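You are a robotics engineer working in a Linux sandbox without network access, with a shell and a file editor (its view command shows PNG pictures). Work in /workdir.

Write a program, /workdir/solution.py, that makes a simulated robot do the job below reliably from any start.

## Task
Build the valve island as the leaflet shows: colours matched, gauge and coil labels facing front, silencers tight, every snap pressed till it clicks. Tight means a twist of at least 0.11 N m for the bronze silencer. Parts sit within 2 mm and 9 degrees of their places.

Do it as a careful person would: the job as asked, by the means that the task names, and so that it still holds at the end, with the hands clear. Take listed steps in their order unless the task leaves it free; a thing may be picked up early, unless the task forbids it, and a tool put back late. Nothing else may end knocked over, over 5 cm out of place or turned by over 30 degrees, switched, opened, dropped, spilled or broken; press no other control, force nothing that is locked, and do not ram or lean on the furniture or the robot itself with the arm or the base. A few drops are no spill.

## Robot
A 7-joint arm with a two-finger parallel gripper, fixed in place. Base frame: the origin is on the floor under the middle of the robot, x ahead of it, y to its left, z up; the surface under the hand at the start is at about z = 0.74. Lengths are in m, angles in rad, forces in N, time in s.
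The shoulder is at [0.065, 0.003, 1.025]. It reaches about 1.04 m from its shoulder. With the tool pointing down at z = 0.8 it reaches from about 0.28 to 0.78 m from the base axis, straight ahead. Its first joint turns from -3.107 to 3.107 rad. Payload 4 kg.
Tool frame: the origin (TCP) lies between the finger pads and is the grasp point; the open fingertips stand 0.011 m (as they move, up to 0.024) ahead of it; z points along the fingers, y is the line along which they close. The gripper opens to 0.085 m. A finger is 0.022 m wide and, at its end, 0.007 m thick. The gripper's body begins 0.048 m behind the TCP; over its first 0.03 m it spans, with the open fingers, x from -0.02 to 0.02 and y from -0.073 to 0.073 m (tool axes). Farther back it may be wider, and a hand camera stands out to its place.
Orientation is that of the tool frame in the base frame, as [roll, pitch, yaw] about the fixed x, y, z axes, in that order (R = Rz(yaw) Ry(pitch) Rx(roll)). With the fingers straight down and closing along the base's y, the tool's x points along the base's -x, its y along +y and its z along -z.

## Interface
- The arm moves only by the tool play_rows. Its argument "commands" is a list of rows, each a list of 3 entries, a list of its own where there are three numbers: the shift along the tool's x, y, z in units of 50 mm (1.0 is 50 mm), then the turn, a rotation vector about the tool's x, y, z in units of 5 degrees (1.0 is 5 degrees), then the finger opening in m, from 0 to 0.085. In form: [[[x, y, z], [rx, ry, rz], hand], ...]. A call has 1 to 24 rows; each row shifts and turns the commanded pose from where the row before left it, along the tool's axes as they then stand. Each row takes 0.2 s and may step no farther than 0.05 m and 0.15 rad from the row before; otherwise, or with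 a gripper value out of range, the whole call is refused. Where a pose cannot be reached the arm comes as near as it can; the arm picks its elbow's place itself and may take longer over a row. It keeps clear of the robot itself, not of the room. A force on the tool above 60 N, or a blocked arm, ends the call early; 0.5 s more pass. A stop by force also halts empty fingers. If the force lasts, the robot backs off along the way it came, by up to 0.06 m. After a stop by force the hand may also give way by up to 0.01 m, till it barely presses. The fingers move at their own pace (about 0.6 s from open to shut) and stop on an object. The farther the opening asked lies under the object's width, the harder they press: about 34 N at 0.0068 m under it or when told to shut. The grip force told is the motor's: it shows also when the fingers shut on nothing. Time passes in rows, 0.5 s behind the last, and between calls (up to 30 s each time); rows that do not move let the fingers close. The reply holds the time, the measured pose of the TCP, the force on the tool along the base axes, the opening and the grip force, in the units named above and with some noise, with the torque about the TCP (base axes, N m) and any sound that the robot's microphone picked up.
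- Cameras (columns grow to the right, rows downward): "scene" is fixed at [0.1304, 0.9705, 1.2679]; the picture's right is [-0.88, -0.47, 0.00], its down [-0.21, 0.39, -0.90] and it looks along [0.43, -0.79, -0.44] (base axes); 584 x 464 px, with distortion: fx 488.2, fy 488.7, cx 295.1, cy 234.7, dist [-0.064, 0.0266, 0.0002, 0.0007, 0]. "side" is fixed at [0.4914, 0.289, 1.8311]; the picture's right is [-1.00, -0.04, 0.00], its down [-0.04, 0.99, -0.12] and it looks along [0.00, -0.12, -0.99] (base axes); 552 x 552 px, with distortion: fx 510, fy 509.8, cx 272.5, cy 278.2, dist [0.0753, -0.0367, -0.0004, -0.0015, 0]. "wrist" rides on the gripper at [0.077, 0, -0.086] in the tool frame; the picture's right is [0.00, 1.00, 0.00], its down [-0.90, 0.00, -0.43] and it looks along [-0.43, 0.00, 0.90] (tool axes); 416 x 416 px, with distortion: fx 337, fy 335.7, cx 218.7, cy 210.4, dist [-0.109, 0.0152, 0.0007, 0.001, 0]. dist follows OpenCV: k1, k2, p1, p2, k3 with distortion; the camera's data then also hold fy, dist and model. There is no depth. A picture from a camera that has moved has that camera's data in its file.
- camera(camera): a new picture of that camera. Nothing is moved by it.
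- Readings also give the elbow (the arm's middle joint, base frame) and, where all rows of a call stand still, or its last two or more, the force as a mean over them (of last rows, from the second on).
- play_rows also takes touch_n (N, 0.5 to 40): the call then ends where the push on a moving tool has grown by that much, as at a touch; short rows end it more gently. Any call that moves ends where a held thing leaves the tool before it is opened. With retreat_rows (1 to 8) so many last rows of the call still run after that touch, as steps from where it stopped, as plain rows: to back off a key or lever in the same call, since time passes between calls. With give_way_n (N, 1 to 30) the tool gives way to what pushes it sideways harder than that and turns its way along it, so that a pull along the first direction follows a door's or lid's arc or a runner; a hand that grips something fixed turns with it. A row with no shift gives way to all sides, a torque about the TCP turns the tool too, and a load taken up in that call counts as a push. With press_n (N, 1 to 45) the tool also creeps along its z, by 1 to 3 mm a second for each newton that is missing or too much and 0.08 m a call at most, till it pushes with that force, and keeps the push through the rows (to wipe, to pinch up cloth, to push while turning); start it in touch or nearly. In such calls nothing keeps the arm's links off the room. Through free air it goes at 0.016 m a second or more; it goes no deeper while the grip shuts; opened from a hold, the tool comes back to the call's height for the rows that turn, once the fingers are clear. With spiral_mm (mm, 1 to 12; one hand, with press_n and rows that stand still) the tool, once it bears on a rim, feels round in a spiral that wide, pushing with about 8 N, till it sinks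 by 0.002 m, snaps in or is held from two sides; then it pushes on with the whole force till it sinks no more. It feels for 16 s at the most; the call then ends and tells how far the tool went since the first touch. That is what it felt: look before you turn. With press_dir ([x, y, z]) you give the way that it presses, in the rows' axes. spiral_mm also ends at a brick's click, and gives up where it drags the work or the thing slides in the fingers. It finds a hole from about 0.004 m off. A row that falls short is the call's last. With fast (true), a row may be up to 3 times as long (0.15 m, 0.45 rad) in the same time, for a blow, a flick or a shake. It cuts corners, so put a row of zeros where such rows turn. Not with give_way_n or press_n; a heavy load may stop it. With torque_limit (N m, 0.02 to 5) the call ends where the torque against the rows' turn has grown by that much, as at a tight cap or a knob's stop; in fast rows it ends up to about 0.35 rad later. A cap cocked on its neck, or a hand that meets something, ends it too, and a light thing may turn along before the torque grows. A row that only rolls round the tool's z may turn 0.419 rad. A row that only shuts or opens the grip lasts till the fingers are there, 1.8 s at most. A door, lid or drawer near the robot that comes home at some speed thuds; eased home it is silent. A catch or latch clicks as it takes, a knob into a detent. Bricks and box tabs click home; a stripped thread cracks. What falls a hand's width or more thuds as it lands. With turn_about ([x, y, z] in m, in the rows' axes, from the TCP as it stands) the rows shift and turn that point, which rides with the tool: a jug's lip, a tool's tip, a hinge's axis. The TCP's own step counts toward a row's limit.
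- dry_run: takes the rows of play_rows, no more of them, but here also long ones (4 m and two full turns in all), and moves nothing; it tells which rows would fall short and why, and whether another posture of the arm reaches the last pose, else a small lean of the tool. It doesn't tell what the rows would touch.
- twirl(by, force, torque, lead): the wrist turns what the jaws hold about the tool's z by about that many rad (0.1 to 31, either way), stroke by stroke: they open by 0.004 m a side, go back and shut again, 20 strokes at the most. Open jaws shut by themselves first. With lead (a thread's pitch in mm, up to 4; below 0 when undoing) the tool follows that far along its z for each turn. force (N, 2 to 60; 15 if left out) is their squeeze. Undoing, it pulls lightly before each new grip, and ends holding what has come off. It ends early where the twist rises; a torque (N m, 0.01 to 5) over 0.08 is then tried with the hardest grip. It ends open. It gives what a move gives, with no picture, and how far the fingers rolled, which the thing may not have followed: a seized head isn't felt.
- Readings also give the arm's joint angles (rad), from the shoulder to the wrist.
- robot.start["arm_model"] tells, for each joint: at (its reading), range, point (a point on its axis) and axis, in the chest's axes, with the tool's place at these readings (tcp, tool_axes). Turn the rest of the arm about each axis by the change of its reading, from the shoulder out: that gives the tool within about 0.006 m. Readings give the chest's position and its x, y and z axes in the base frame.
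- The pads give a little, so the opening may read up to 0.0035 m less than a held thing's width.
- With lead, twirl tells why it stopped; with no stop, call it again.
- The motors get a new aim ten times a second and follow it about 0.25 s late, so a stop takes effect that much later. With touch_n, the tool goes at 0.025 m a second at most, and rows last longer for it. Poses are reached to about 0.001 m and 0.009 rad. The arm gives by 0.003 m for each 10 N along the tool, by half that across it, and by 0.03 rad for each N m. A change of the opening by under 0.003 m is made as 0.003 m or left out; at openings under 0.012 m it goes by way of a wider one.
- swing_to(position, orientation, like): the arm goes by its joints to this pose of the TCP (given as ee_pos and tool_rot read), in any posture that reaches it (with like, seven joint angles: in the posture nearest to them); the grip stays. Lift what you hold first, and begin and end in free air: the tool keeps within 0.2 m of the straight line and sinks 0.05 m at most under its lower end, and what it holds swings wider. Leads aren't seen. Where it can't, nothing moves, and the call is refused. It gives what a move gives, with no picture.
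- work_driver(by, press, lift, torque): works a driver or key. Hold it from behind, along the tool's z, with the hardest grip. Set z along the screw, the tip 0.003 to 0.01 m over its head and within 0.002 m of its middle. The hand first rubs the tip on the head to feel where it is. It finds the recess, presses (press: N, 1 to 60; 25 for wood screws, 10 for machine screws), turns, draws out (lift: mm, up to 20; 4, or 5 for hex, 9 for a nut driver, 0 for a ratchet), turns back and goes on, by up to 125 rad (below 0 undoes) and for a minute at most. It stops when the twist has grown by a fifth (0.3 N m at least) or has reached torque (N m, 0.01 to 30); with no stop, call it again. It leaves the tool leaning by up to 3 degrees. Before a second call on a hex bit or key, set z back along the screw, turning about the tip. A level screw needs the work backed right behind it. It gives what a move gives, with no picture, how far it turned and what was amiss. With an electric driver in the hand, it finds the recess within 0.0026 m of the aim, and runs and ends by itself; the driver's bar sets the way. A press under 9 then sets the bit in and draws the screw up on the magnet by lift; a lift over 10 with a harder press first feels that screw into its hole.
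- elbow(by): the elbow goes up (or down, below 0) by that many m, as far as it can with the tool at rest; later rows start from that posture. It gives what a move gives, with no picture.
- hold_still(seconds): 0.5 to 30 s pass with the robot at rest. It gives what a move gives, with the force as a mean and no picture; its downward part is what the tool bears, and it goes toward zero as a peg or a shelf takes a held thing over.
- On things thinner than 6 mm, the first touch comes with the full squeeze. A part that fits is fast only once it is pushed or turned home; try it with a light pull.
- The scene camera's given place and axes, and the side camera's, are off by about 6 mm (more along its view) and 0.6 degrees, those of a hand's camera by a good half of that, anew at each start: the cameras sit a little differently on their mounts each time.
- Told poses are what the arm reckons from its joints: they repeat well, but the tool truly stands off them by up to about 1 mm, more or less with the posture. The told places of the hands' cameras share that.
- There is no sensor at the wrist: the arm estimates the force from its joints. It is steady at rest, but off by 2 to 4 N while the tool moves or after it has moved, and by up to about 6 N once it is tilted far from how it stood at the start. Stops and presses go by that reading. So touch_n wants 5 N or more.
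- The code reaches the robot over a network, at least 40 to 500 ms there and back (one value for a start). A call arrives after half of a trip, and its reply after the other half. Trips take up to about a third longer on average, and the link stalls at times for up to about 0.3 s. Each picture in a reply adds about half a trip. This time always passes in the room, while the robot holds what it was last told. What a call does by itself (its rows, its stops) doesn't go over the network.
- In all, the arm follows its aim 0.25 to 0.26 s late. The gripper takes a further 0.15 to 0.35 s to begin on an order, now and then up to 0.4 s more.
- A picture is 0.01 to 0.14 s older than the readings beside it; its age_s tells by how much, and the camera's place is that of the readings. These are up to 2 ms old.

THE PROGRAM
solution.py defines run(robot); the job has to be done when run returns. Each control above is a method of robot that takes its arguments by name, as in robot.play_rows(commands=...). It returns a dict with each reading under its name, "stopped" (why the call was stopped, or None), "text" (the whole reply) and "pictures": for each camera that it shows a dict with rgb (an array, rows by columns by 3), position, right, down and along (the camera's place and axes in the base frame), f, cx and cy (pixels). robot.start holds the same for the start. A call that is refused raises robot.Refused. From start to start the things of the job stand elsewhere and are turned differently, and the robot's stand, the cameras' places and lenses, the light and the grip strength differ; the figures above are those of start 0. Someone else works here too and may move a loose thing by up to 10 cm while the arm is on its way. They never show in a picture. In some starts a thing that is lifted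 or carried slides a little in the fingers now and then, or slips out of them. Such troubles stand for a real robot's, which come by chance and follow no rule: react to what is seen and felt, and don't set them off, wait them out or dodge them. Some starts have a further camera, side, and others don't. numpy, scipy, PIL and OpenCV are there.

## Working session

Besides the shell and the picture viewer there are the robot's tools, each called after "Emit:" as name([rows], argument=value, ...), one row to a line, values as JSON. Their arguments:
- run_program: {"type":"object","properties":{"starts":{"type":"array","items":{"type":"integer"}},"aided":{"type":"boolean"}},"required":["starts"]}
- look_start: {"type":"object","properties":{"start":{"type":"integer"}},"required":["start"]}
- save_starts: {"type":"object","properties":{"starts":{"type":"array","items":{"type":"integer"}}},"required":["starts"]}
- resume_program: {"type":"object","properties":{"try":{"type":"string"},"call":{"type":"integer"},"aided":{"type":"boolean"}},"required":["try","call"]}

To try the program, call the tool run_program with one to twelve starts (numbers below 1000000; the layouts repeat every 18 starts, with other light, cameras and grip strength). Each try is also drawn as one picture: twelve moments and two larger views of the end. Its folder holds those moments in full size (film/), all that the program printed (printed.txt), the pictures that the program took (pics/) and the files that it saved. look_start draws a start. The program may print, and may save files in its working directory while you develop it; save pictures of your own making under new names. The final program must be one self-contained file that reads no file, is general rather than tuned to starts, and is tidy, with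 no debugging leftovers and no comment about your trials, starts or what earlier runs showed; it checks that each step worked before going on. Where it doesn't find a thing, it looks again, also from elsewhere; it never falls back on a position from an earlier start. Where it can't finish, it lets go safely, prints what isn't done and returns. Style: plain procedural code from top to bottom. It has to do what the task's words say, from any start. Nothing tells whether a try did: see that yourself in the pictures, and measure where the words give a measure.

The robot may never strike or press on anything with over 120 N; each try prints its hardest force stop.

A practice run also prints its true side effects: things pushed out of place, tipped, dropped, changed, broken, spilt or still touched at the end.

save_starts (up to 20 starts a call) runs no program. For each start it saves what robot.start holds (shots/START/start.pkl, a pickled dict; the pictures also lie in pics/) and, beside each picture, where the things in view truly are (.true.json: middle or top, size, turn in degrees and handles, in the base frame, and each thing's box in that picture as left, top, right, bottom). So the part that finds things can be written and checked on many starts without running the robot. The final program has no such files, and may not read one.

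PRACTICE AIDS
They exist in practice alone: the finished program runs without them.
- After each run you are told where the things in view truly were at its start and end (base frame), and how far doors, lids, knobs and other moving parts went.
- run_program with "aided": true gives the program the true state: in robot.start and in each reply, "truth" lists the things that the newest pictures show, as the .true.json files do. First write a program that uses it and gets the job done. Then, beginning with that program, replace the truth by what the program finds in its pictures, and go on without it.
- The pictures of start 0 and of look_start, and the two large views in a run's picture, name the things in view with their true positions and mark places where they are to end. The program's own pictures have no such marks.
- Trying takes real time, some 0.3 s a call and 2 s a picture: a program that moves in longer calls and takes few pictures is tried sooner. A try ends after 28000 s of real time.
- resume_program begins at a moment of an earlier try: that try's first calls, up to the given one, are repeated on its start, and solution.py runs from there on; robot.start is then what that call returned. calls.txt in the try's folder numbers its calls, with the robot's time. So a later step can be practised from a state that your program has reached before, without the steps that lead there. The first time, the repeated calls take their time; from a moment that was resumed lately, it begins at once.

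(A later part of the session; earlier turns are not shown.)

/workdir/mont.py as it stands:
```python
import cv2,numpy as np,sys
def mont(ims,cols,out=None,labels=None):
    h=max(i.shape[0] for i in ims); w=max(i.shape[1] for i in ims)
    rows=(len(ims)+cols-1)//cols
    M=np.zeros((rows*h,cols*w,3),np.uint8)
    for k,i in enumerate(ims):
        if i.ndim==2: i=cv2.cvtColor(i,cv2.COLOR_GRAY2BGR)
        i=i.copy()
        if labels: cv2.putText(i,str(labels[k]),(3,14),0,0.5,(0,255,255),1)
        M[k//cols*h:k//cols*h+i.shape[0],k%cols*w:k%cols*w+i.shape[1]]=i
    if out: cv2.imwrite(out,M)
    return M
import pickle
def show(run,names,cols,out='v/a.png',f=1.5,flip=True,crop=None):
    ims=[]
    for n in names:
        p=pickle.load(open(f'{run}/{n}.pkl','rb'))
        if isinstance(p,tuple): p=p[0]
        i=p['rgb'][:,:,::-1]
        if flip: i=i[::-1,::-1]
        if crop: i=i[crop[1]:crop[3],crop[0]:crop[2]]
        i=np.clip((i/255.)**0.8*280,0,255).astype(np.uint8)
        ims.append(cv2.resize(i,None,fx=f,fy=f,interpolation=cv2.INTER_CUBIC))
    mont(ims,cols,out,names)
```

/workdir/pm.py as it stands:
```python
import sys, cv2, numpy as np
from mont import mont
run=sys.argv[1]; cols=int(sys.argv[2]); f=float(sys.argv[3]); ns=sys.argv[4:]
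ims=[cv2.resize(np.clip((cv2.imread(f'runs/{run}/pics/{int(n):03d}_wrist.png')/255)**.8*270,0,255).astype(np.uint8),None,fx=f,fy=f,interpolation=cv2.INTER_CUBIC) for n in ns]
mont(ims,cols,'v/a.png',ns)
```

View /workdir/v/a.png

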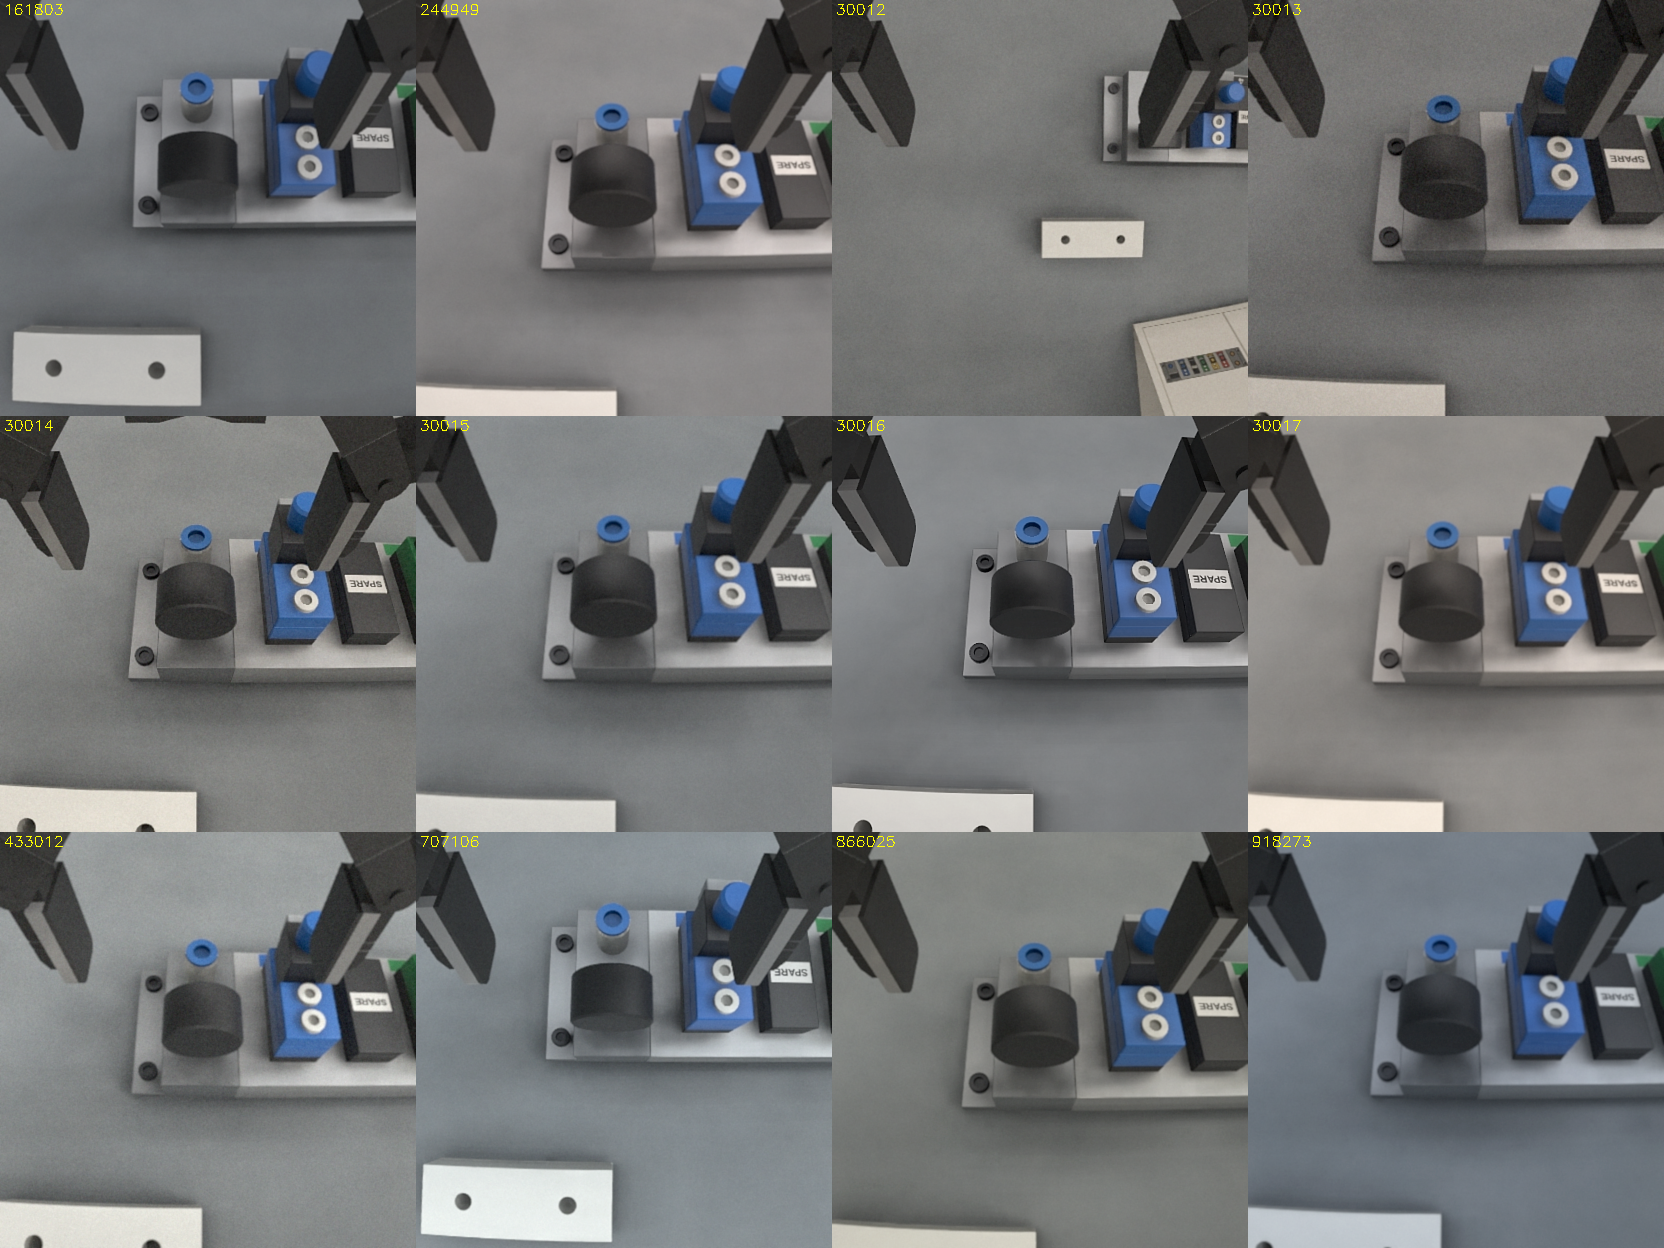

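```bash
cd /workdir && ls runs/029_start30012/pics | grep png | sed 's/_wrist.png//' | tr '\n' ' ' ; python - <<'E'
import cv2,numpy as np
from mont import mont
d='runs/029_start30012/film/'
ims=[cv2.imread(d+n) for n in ['04_278s.png','05_387s.png']]
print([i.shape for i in ims])
mont(ims,2,'v/b.png',['278','387'])
E
python pm.py 029_start30012 5 0.8 $(ls runs/029_start30012/pics | grep wrist.png | sed 's/_wrist.png//' | awk '$1+0>=590 && $1+0<=665' | head -20)
```

```text
000_scene.png 000_side.png 000 005 009 013 017 020 024 028 032 035 039 043 047 051 062 076 080 090 104 116 132 136 146 160 163 175 178 188 197 214 220 233 236 245 257 267 282 285 293 309 312 321 337 340 348 364 367 376 390 394 402 419 422 430 446 449 457 474 477 485 498 501 509 523 537 540 548 563 579 583 586 589 594 597 600 603 606 609 614 617 621 624 627 631 634 637 642 645 648 651 654 657 663 666 669 672 675 679 687 704 709 712 715 720 723 726 729 732 735 740 743 746 750 753 757 760 763 768 771 774 777 780 783 788 791 794 798 801 805 808 811 816 819 822 825 828 831 836 839 843 846 849 853 856 859 864 867 870 873 876 879 884 887 890 894 897 [(400, 640, 3), (400, 640, 3)]
```

View /workdir/v/a.png

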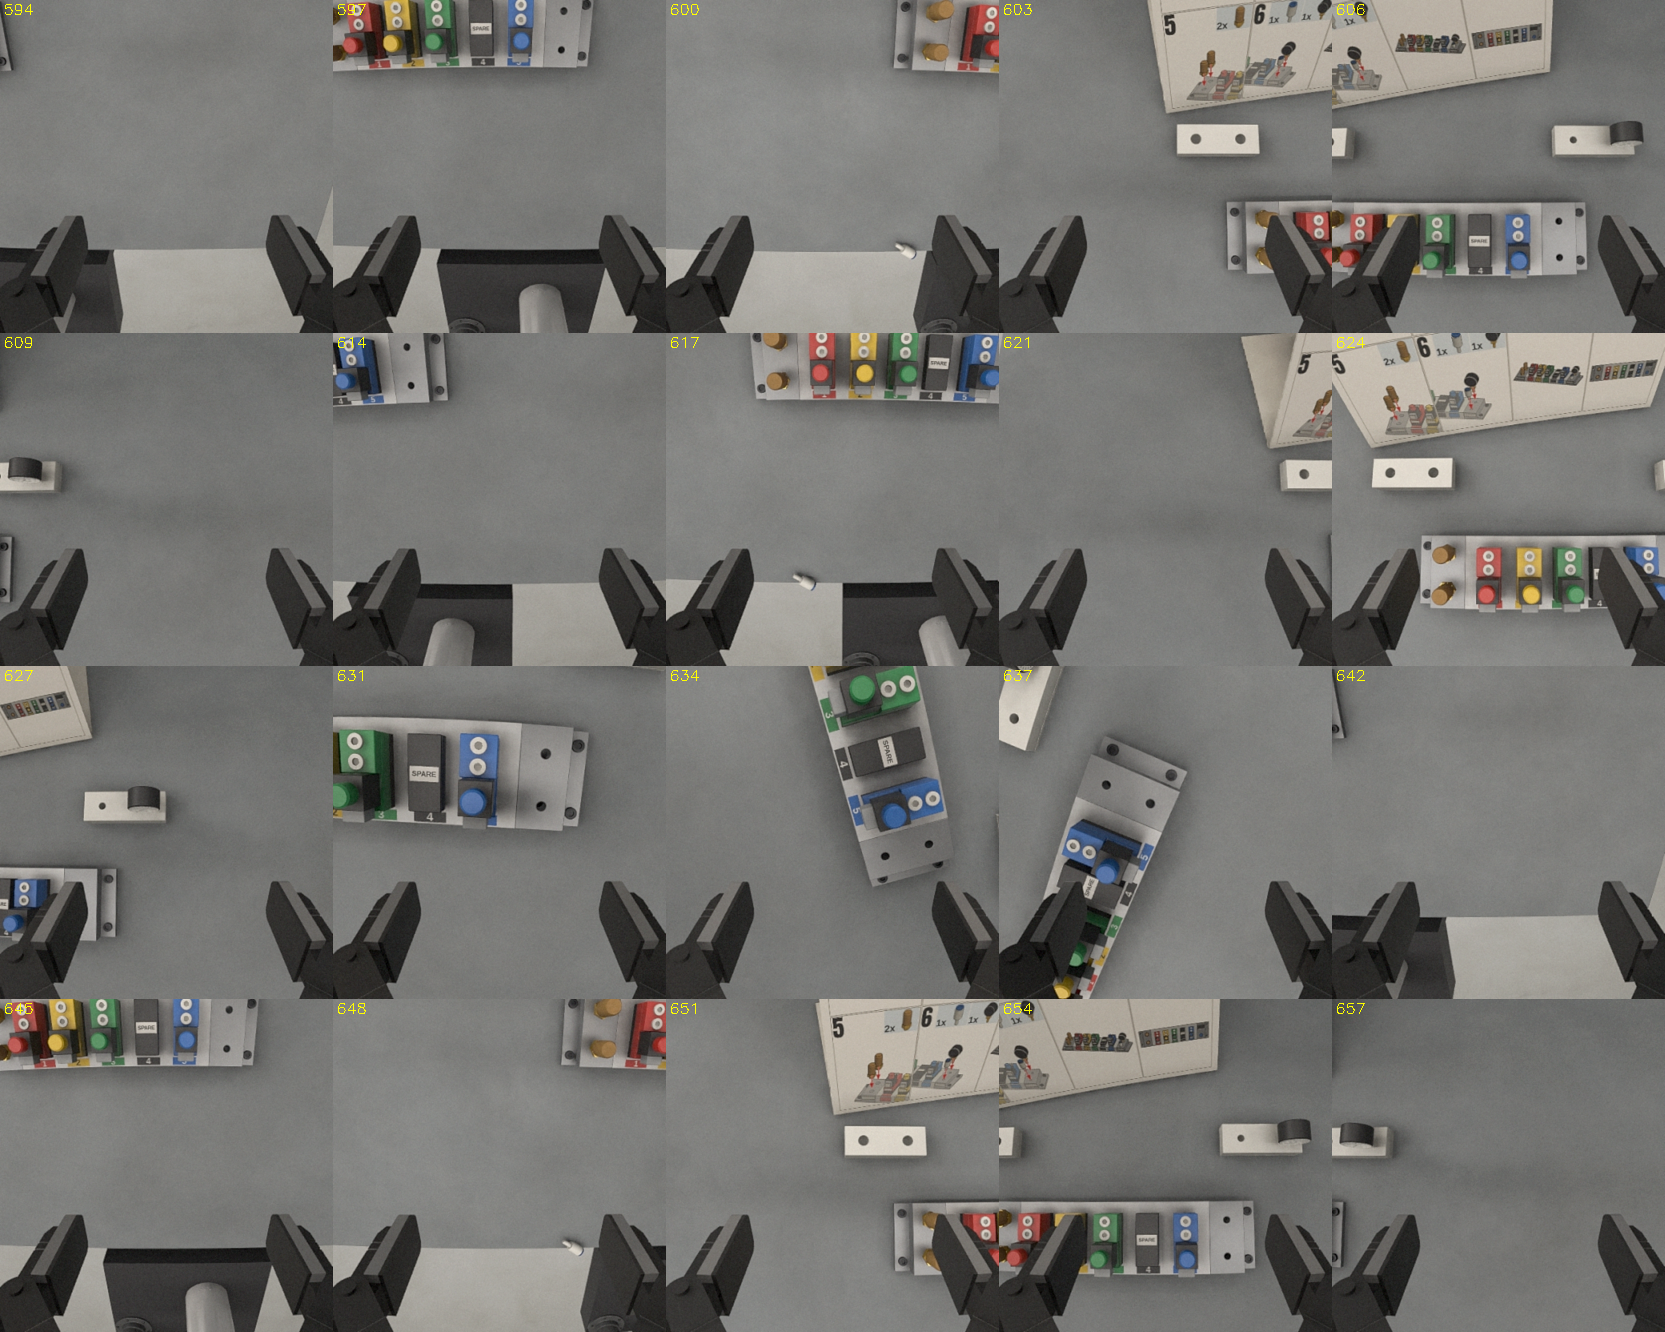

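View /workdir/v/b.png

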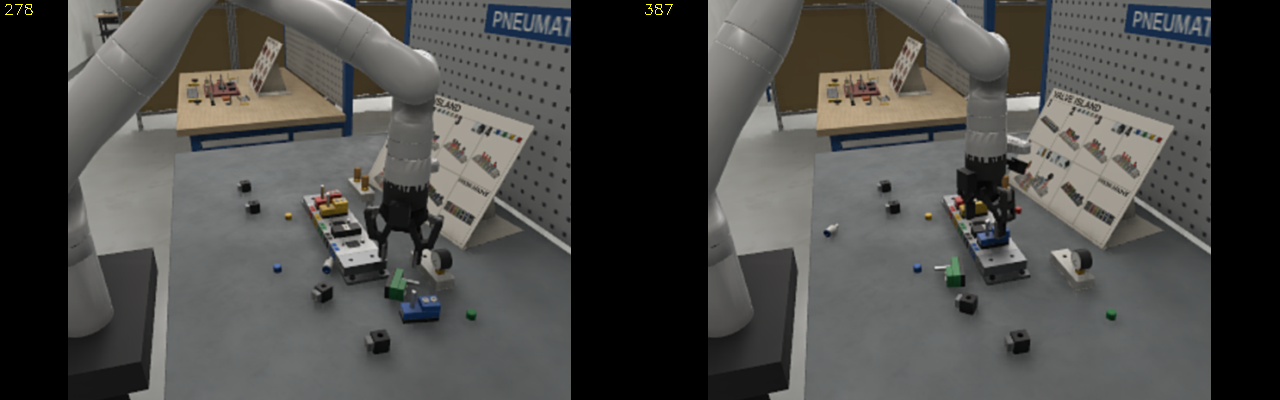

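```bash
cd /workdir && cat off.py dv.py build.py ed.py ev.sh lg.sh; cat src/e_arm.py; cat src/dev.py; cat src/x_far.py
```

```text
from dv import *
import json
def offline(devrun, run, n, world_n, width=0.085, held=None):
    """A view of picture n of a final-build try, with the world of picture world_n of a logged try of the same start."""
    w=lv('/workdir/runs/'+devrun, world_n); load_world(w); STATE['held']=None
    on_tool=inverse(w['tool'])@w['told']
    pic=json.load(open(f'/workdir/runs/{run}/pics/{n:03d}_wrist.json'))
    pic['rgb']=cv2.imread(f'/workdir/runs/{run}/pics/{n:03d}_wrist.png')[:,:,::-1].copy()
    v=make_view(pic); v['tool']=v['told']@inverse(on_tool); v['pose']=v['tool']@STATE['camera']
    v['hand']=[{'shape':hand_shape(width),'pose':v['tool']}]; v['d']={'picture':pic}; v['n']=n
    STATE['tool']=v['tool']
    weigh_colours(v); return v
import os; os.environ['OPENBLAS_NUM_THREADS']='1'
import sys,glob,pickle; sys.path.insert(0,'/workdir')
from build import BASE, ALL
from mont import mont
_parts=BASE+['e_arm']+[p for p in ['f_world','g_plan','h_job'] if os.path.exists(f'/workdir/src/{p}.py')]
for _p in _parts: exec(compile(open(f'/workdir/src/{_p}.py').read(),f'/workdir/src/{_p}.py','exec'))
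np.set_printoptions(suppress=True,precision=4,linewidth=170)
DEV={'tag':''}
def log(*a): print(*a)
def last(k=-1): return sorted(glob.glob('/workdir/runs/*'))[k]
def rundir(n): return glob.glob(f'/workdir/runs/{n:03d}_*')[0]
def lv(run,n,camera=None):
    d=pickle.load(open(f'{run}/v{n:03d}.pkl','rb'));v=make_view(d['picture']);v['tool']=d['tool'];v['pose']=d['tool']@(d['camera'] if camera is None else camera)
    v['hand']=[{'shape':hand_shape(d['width']),'pose':d['tool']}];v['d']=d;v['n']=n
    return v
def img(v,f=2): 
    return cv2.resize(np.clip((v['d']['picture']['rgb'][:,:,::-1]/255)**.8*270,0,255).astype(np.uint8),None,fx=f,fy=f,interpolation=cv2.INTER_CUBIC)
def wire(v,things,others=None,f=2,im=None,col=(0,255,0)):
    im=img(v,f) if im is None else im; eye=v['pose'][:3,3]
    for t in things:
        s,a=t['shape'],t['pose'];tw=carry_points(inverse(a),eye)-s['edge']
        l,r=np.sum(tw*s['edge_left'],1)>0,np.sum(tw*s['edge_right'],1)>0
        P=carry_points(a,s['edge'][np.where(s['edge_smooth'],l!=r,l|r)])
        d=cast(things+(others or []),eye,unit(P-eye))[0]
        for p in project(v,P[d>np.linalg.norm(P-eye,axis=1)-.3e-3]):
            q=np.round((p+.5)*f-.5).astype(int)
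            if 0<=q[0]<im.shape[1] and 0<=q[1]<im.shape[0]: im[q[1],q[0]]=col; im[q[1]-1,q[0]]=col
    return im
def load_world(v):
    d=v['d']; STATE.update(things=list_things() if 'things' not in STATE else STATE['things'],bench=d['bench'],camera=d['camera'],held=None,tool=d['tool'],clicks=0,pops=0,pictures=v["n"],width=d['width'])
    if 'shoulder' not in STATE: measure_arm(pickle.load(open('/workdir/shots/0/start.pkl','rb')))
    for k,(p,s,f,fa) in d['world'].items(): STATE['things'][k].update(pose=p,sure=s,fixed=f,fallen=fa)
    if d['held']:
        STATE['held']=STATE['things'][d['held'][0]]; STATE['held']['in_hand']=d['held'][1]
    weigh_colours(v); return v
def shot(run,n,f=1.5,wires=True,crop=None):
    v=load_world(lv(run,n)); th=known()
    if STATE['held']: th=th+[dict(STATE['held'],pose=v['tool']@STATE['held']['in_hand'])]
    im=wire(v,th,v['hand'],f=f) if wires else img(v,f)
    if crop: im=im[int(crop[1]*f):int(crop[3]*f),int(crop[0]*f):int(crop[2]*f)]
    return im
def shots(run,ns,cols=3,f=1.5,wires=True,crop=None,out='/workdir/v/a.png'):
    if isinstance(run,str) and '/' not in run: run='/workdir/runs/'+run
    mont([shot(run,n,f,wires,crop) for n in ns],cols,out,ns)
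import sys,re
def build(parts,dev=True):
    t=''.join(open('/workdir/src/'+p+'.py').read() for p in parts)
    if not dev: t=''.join(l for l in t.splitlines(True) if '#DEV' not in l)
    return t
BASE=['a_head','a2_paint','b_solid','c_kit','d_vision']
ALL=BASE+['e_arm','f_world','g_plan','dev','h_job']
if __name__=='__main__':
    open('/workdir/solution.py','w').write(build(ALL+sys.argv[2:],sys.argv[1]=='dev'))
def sub(path, a, b, count=1):
    path='/workdir/src/'+path+'.py'
    s=open(path).read(); assert a in s, (path, a); open(path,'w').write(s.replace(a,b) if count==0 else s.replace(a,b,count))
def func(path, name, new):
    import re
    path='/workdir/src/'+path+'.py'
    s=open(path).read(); i=s.index('def '+name+'('); m=re.search(r'\n\n\n(?=\S)',s[i:]); j=i+m.start()+1 if m else len(s)
    open(path,'w').write(s[:i]+new.lstrip('\n')+s[j:])
#!/bin/bash
for d in /workdir/runs/$1_*; do echo "--- $(basename $d): snaps $(grep -c 'snap' $d/log.txt) tight $(grep -c 'torque asked' $d/log.txt)"; grep -A1 "not seated" $d/log.txt | grep check | cut -c1-150; grep "TROUBLE\|spiral\|lost\|detour\|pull\|pop\|thud\|crack\|make_safe\|cost 10[0-9]\|fingertips" $d/log.txt | cut -c1-${W:-170}; done
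#!/bin/bash
# lg.sh run [pattern]
grep -v "eased\|  down\| shut\|before\| aim\|changed by as much" /workdir/runs/$1/log.txt | cut -c1-${W:-190}
# ---------------------------------------------------------------- the arm

STATE = {}
CAMERA_ON_TOOL = pose([0.077, 0, -0.087], [0, -0.4445, 0]) @ pose(turn=[0, 0, 90 * DEG])


class Trouble(Exception):
    """A step did not work; it may be tried again."""


def listen(reply):
    """Counts the clicks of parts that go home and the pops of parts that come loose."""
    heard = str(reply.get("heard"))
    STATE["clicks"] += "snap" in heard or "click" in heard
    STATE["pops"] += "pop" in heard


def take_reading(reply):
    """Notes what the robot tells, and raises Trouble if the fingers have lost their part."""
    STATE["tool"] = pose(reply["ee_pos"], Rotation.from_euler("xyz", reply["tool_rot"]).as_rotvec())
    STATE["width"] = reply["width"]
    listen(reply)
    dev_reading(reply)  #DEV
    held = STATE["held"]
    if held and reply["width"] < held["width"] - 6.5 * MM:
        held.update(last=STATE["tool"][:3, 3], fallen=True)
        STATE["held"] = None
        raise Trouble("it slipped out of the fingers")
    return reply


def measure_arm(start):
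    """Takes the shoulder's place and the lengths of the arm's parts from the robot's own data."""
    model = start["arm_model"]
    points = np.array(model["point"])
    chest = np.array(start["chest position"])
    STATE["shoulder"] = chest + np.array(start["chest axes"]).T @ np.array([*points[0, :2], points[1, 2]])
    STATE["lengths"] = [np.linalg.norm(a - b) for a, b in
                        [(points[1], points[3]), (points[3], points[5]), (points[5], np.array(model["tcp"]))]]


def tool_pose(position, heading, lean=0.0):
    """Fingers down with the camera's side towards heading; lean swings the fingertips to that side."""
    return pose(position, [0, 0, heading]) @ pose(turn=[0, -lean, 0]) @ pose(turn=[np.pi, 0, 0])


def heading_of(tool):
    return np.arctan2(tool[0, 1], -tool[1, 1])


def bearing_of(point):
    return np.arctan2(*(point[:2] - STATE["shoulder"][:2])[::-1])


def posture_for(tool):
    """The joint angles with the elbow straight up, or None if the wrist is out of reach."""
    upper, fore, hand = STATE["lengths"]
    wrist = tool[:3, 3] - hand * tool[:3, 2] - STATE["shoulder"]
    span = np.linalg.norm(wrist)
    if not 0.27 < span < upper + fore - 0.012:
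        return None
    bearing = np.arctan2(wrist[1], wrist[0])
    elbow = np.arccos((span ** 2 - upper ** 2 - fore ** 2) / (2 * upper * fore))
    shoulder = np.arccos(wrist[2] / span) - np.arctan2(fore * np.sin(elbow), upper + fore * np.cos(elbow))
    forearm = pose(turn=[0, 0, bearing]) @ pose(turn=[0, shoulder + elbow, 0])
    local = forearm[:3, :3].T @ tool[:3, :3]
    roll = np.arctan2(local[1, 2], local[0, 2])
    roll = wrapped(2 * roll) / 2
    local = pose(turn=[0, 0, -roll])[:3, :3] @ local
    bend = np.arctan2(local[0, 2], local[2, 2])
    return np.array([bearing, shoulder, 0, elbow, roll, bend, np.arctan2(-local[1, 0], -local[1, 1])])


def in_reach(tool):
    joints = posture_for(tool)
    return (joints is not None and 0.2 < joints[5] < 1.95 and abs(joints[6]) < 2.85
            and abs(wrapped(heading_of(tool) - bearing_of(tool[:3, 3]))) < 2.85)


def rows_through(poses, opening, step=0.045, turn=0.14):
    """The rows that take the tool in straight lines from where it is through the poses."""
    rows, here = [], STATE["tool"]
    for goal in poses:
        shift, rotation = goal[:3, 3] - here[:3, 3], turn_of(inverse(here) @ goal)
        n = max(1, int(np.ceil(max(np.linalg.norm(shift) / step, np.linalg.norm(rotation) / turn))))
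        for k in range(n):
            axes = (here @ pose(turn=rotation * k / n))[:3, :3]
            rows.append([(shift @ axes / n / 0.05).tolist(), (rotation / n / (5 * DEG)).tolist(), opening])
        here = goal
    return rows


def still_rows(count):
    return [[[0, 0, 0], [0, 0, 0], STATE["opening"]]] * count


def play(rows, **options):
    """Plays the rows, 24 to a call, until one of the calls is stopped."""
    for k in range(0, len(rows), 24):
        reply = take_reading(STATE["robot"].play_rows(commands=rows[k:k + 24], **options))
        if reply["stopped"]:
            break
    return reply


def move(*poses, step=0.045, turn=0.14, **options):
    return play(rows_through(poses, STATE["opening"], step, turn), **options)


def move_exactly(goal):
    """The joints stick a little, so the last of the way is made up in small corrections."""
    for _ in range(4):
        if np.linalg.norm((STATE["tool"] - goal)[:2, 3]) > 0.3 * MM:
            play(rows_through([goal], STATE["opening"], 0.015) + still_rows(1))


def lower_to(goal, force=8, step=5 * MM):
    """Goes down to the goal unless something is touched before; returns how far above it the tool ends."""
    move(goal, step=step, touch_n=force)
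    return STATE["tool"][2, 3] - goal[2, 3]


def press_down(force, rows=6, slant=0.33, **options):
    """Pushes straight down. The arm bends outward under a load, so it has to creep on a slant towards the shoulder."""
    inward = unit((STATE["shoulder"] - STATE["tool"][:3, 3]) * [1, 1, 0])
    way = unit(slant * inward - UP) @ STATE["tool"][:3, :3]
    return play(still_rows(rows), press_n=force, press_dir=way.tolist(), **options)


def sink(force):
    """Lets the tool sink under a light push until something bears it."""
    for _ in range(5):
        height = STATE["tool"][2, 3]
        press_down(force, 5, slant=0)
        if height - STATE["tool"][2, 3] < 1 * MM:
            return


def set_fingers(opening):
    STATE["opening"] = float(np.clip(opening, 0, FULL_OPENING))
    return play(still_rows(3))


def swing_to_any(goals):
    """Goes through free air to the first of the poses that the arm accepts, in the posture that the plans assume."""
    for goal in goals:
        angles = Rotation.from_matrix(goal[:3, :3]).as_euler("xyz").tolist()
        like = (posture_for(goal) * [1, 1, 1, 1, -1, 1, -1]).tolist()
        try:
            take_reading(STATE["robot"].swing_to(position=goal[:3, 3].tolist(), orientation=angles, like=like))
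            return
        except STATE["robot"].Refused as refusal:
            print(f"A swing was refused: {refusal}.")


def tool_for_view(target, heading, lean, distance):
    """The tool's pose from which the camera looks straight at the target."""
    tool = tool_pose([0, 0, 0], heading, lean)
    return placed(tool, target - carry_points(tool @ STATE["camera"], [0, 0, distance]))


import pickle, time  #DEV
DEV = {"n": 0, "tag": "", "t0": time.time(), "truth": {}}  #DEV
def dev_reading(r):  #DEV
    DEV["reply"] = r  #DEV
    if r.get("heard") or (r.get("stopped") and "changed by as much as was asked" not in r["stopped"]): log("   .", r.get("heard") or "", (r.get("stopped") or "")[:150], "w", r["width"], r["ee_pos"])  #DEV
def dev_keep(picture, view):  #DEV
    DEV["n"] += 1; view["n"] = DEV["n"]  #DEV
    world = {k: (t["pose"], t["sure"], t["fixed"], t["fallen"]) for k, t in STATE.get("things", {}).items()}  #DEV
    pickle.dump(dict(picture=picture, tool=view["tool"], width=STATE["width"], camera=STATE["camera"], truth=DEV.get("cam", {}).get("truth"), world=world, held=(STATE["held"]["name"], STATE["held"].get("in_hand")) if STATE.get("held") else None, bench=STATE.get("bench"), t=DEV["reply"]["t"], joints=DEV["reply"].get("joint angles")), open(f"v{DEV['n']:03d}.pkl", "wb"))  #DEV
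def log(*a):  #DEV
    with np.printoptions(suppress=True, precision=4, linewidth=200):  #DEV
        print(f"[{DEV['reply']['t']:.0f}s v{DEV['n']}]", *a, file=DEV.setdefault("f", open("log.txt", "a")), flush=True)  #DEV
def tell(tag, goal=None):  #DEV
    r = DEV["reply"]  #DEV
    skip = ("t", "ee_pos", "tool_rot", "ft_force", "ft_torque", "width", "finger_force", "joint angles", "elbow", "chest position", "chest axes", "text", "pictures", "truth", "joints allow a turn about the tool's z of", "mean force", "heard")  #DEV
    log("   ", tag, ((STATE["tool"] - goal)[:3, 3] / MM).round(1) if goal is not None else "", "F", np.round(r["ft_force"]), "w", round(r["width"] / MM, 1), r["finger_force"], {k: v for k, v in r.items() if k not in skip and not k.startswith("stopped") and v is not None} or "", "stop" if r.get("stopped") else "")  #DEV
def ecs(t): return "e/c/s " + " ".join(f"{t[k]:.2f}" for k in ("edges", "colours", "seen"))  #DEV
def dev_accept(thing, t):  #DEV
    log("  found", thing["name"], middle_of(t), "up", t["pose"][2, :3].round(2), "yaw", round(np.arctan2(t["pose"][1, 0], t["pose"][0, 0]) / DEG), ecs(t))  #DEV
def dev_lost(thing, t):  #DEV
    log("  lost", thing["name"], middle_of(t), ecs(t))  #DEV
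def dev_tool(a): return f"h{heading_of(a) / DEG:.0f} l{np.arcsin(np.clip(a[2, 0], -1, 1)) / DEG:.0f}"  #DEV
def dev_plan(thing, p):  #DEV
    tip = carry_points(p["grasp"], [0, 0, tip_reach(p["width"])]) / MM  #DEV
    log("  plan", thing["name"], middle_of(thing), f"cost {p['cost']:.1f} w{p['width'] / MM:.0f} tip", tip.round(), dev_tool(p["from"] @ p["grasp"]), f"o{p['opening'] / MM:.0f} ->", "home" if p["home"] else (p["to"][:3, 3].round(2), p["to"][2, :3].round(1)), dev_tool(p["to"] @ p["grasp"]), f"o{p['release'] / MM:.0f}")  #DEV
def dev_grip(thing, trial, view, edges, alls):  #DEV
    a = inverse(view["tool"]) @ trial["pose"]; m = thing["shape"]["middle"]  #DEV
    log("  grip", round(edges, 2), ((carry_points(a, m) - carry_points(thing["in_hand"], m)) / MM).round(1), (turn_of(a @ inverse(thing["in_hand"])) / DEG).round(1), "w", STATE["width"], np.round(alls, 2))  #DEV
def dev_check(thing, t):  #DEV
    log("  check", ecs(t), ((middle_of(t) - middle_of(thing)) / MM).round(1), (turn_of(t["pose"] @ inverse(thing["pose"])) / DEG).round(1))  #DEV


_free_site = free_site
def far_site(radius):
    def site(thing):
        room = cv2.distanceTransform((height_map(1, thing) < STATE["bench"] + 1 * MM).astype(np.uint8), cv2.DIST_L2, 5) * MM
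        spots = np.array([pose(turn=[0, 0, b])[:3, 0] * radius + STATE["shoulder"] for b in np.arange(-40, 50, 2) * DEG])
        spots[:, 2] = STATE["bench"]; spots = spots[on_work_area(spots)]
        x, y = cells_of(spots).T
        return spots[np.argmax(np.minimum(room[y, x], 0.12) + 0.001 * np.random.default_rng(len(thing["name"])).random(len(x)))]
    return site
def shift_part(name):
    thing = STATE["things"][name]
    try:
        plan = approach(thing, None); take_hold(thing, plan); set_down(plan["to"], plan["release"]); print(name, "moved to", plan["to"][:2, 3].round(3))
    except Trouble as t:
        log("TROUBLE", name, t); print(name, t); make_safe()
def build_island(steps):
    global free_site
    r = np.random.default_rng(int(STATE["robot"].start["pictures"]["wrist"]["rgb"].sum()))
    shift_part("fitting")
    for name, radius in [("red cap", r.uniform(.81, .86)), ("blue cap", r.uniform(.85, .9)), ("fitting", r.uniform(.84, .9)), ("blanking plate", r.uniform(.86, .91))]:
        free_site = far_site(radius); log("FAR", name, radius)
        shift_part(name)
        free_site = _free_site
        travel(tool_pose([.5, 0, .9], 0))
        shift_part(name)
```

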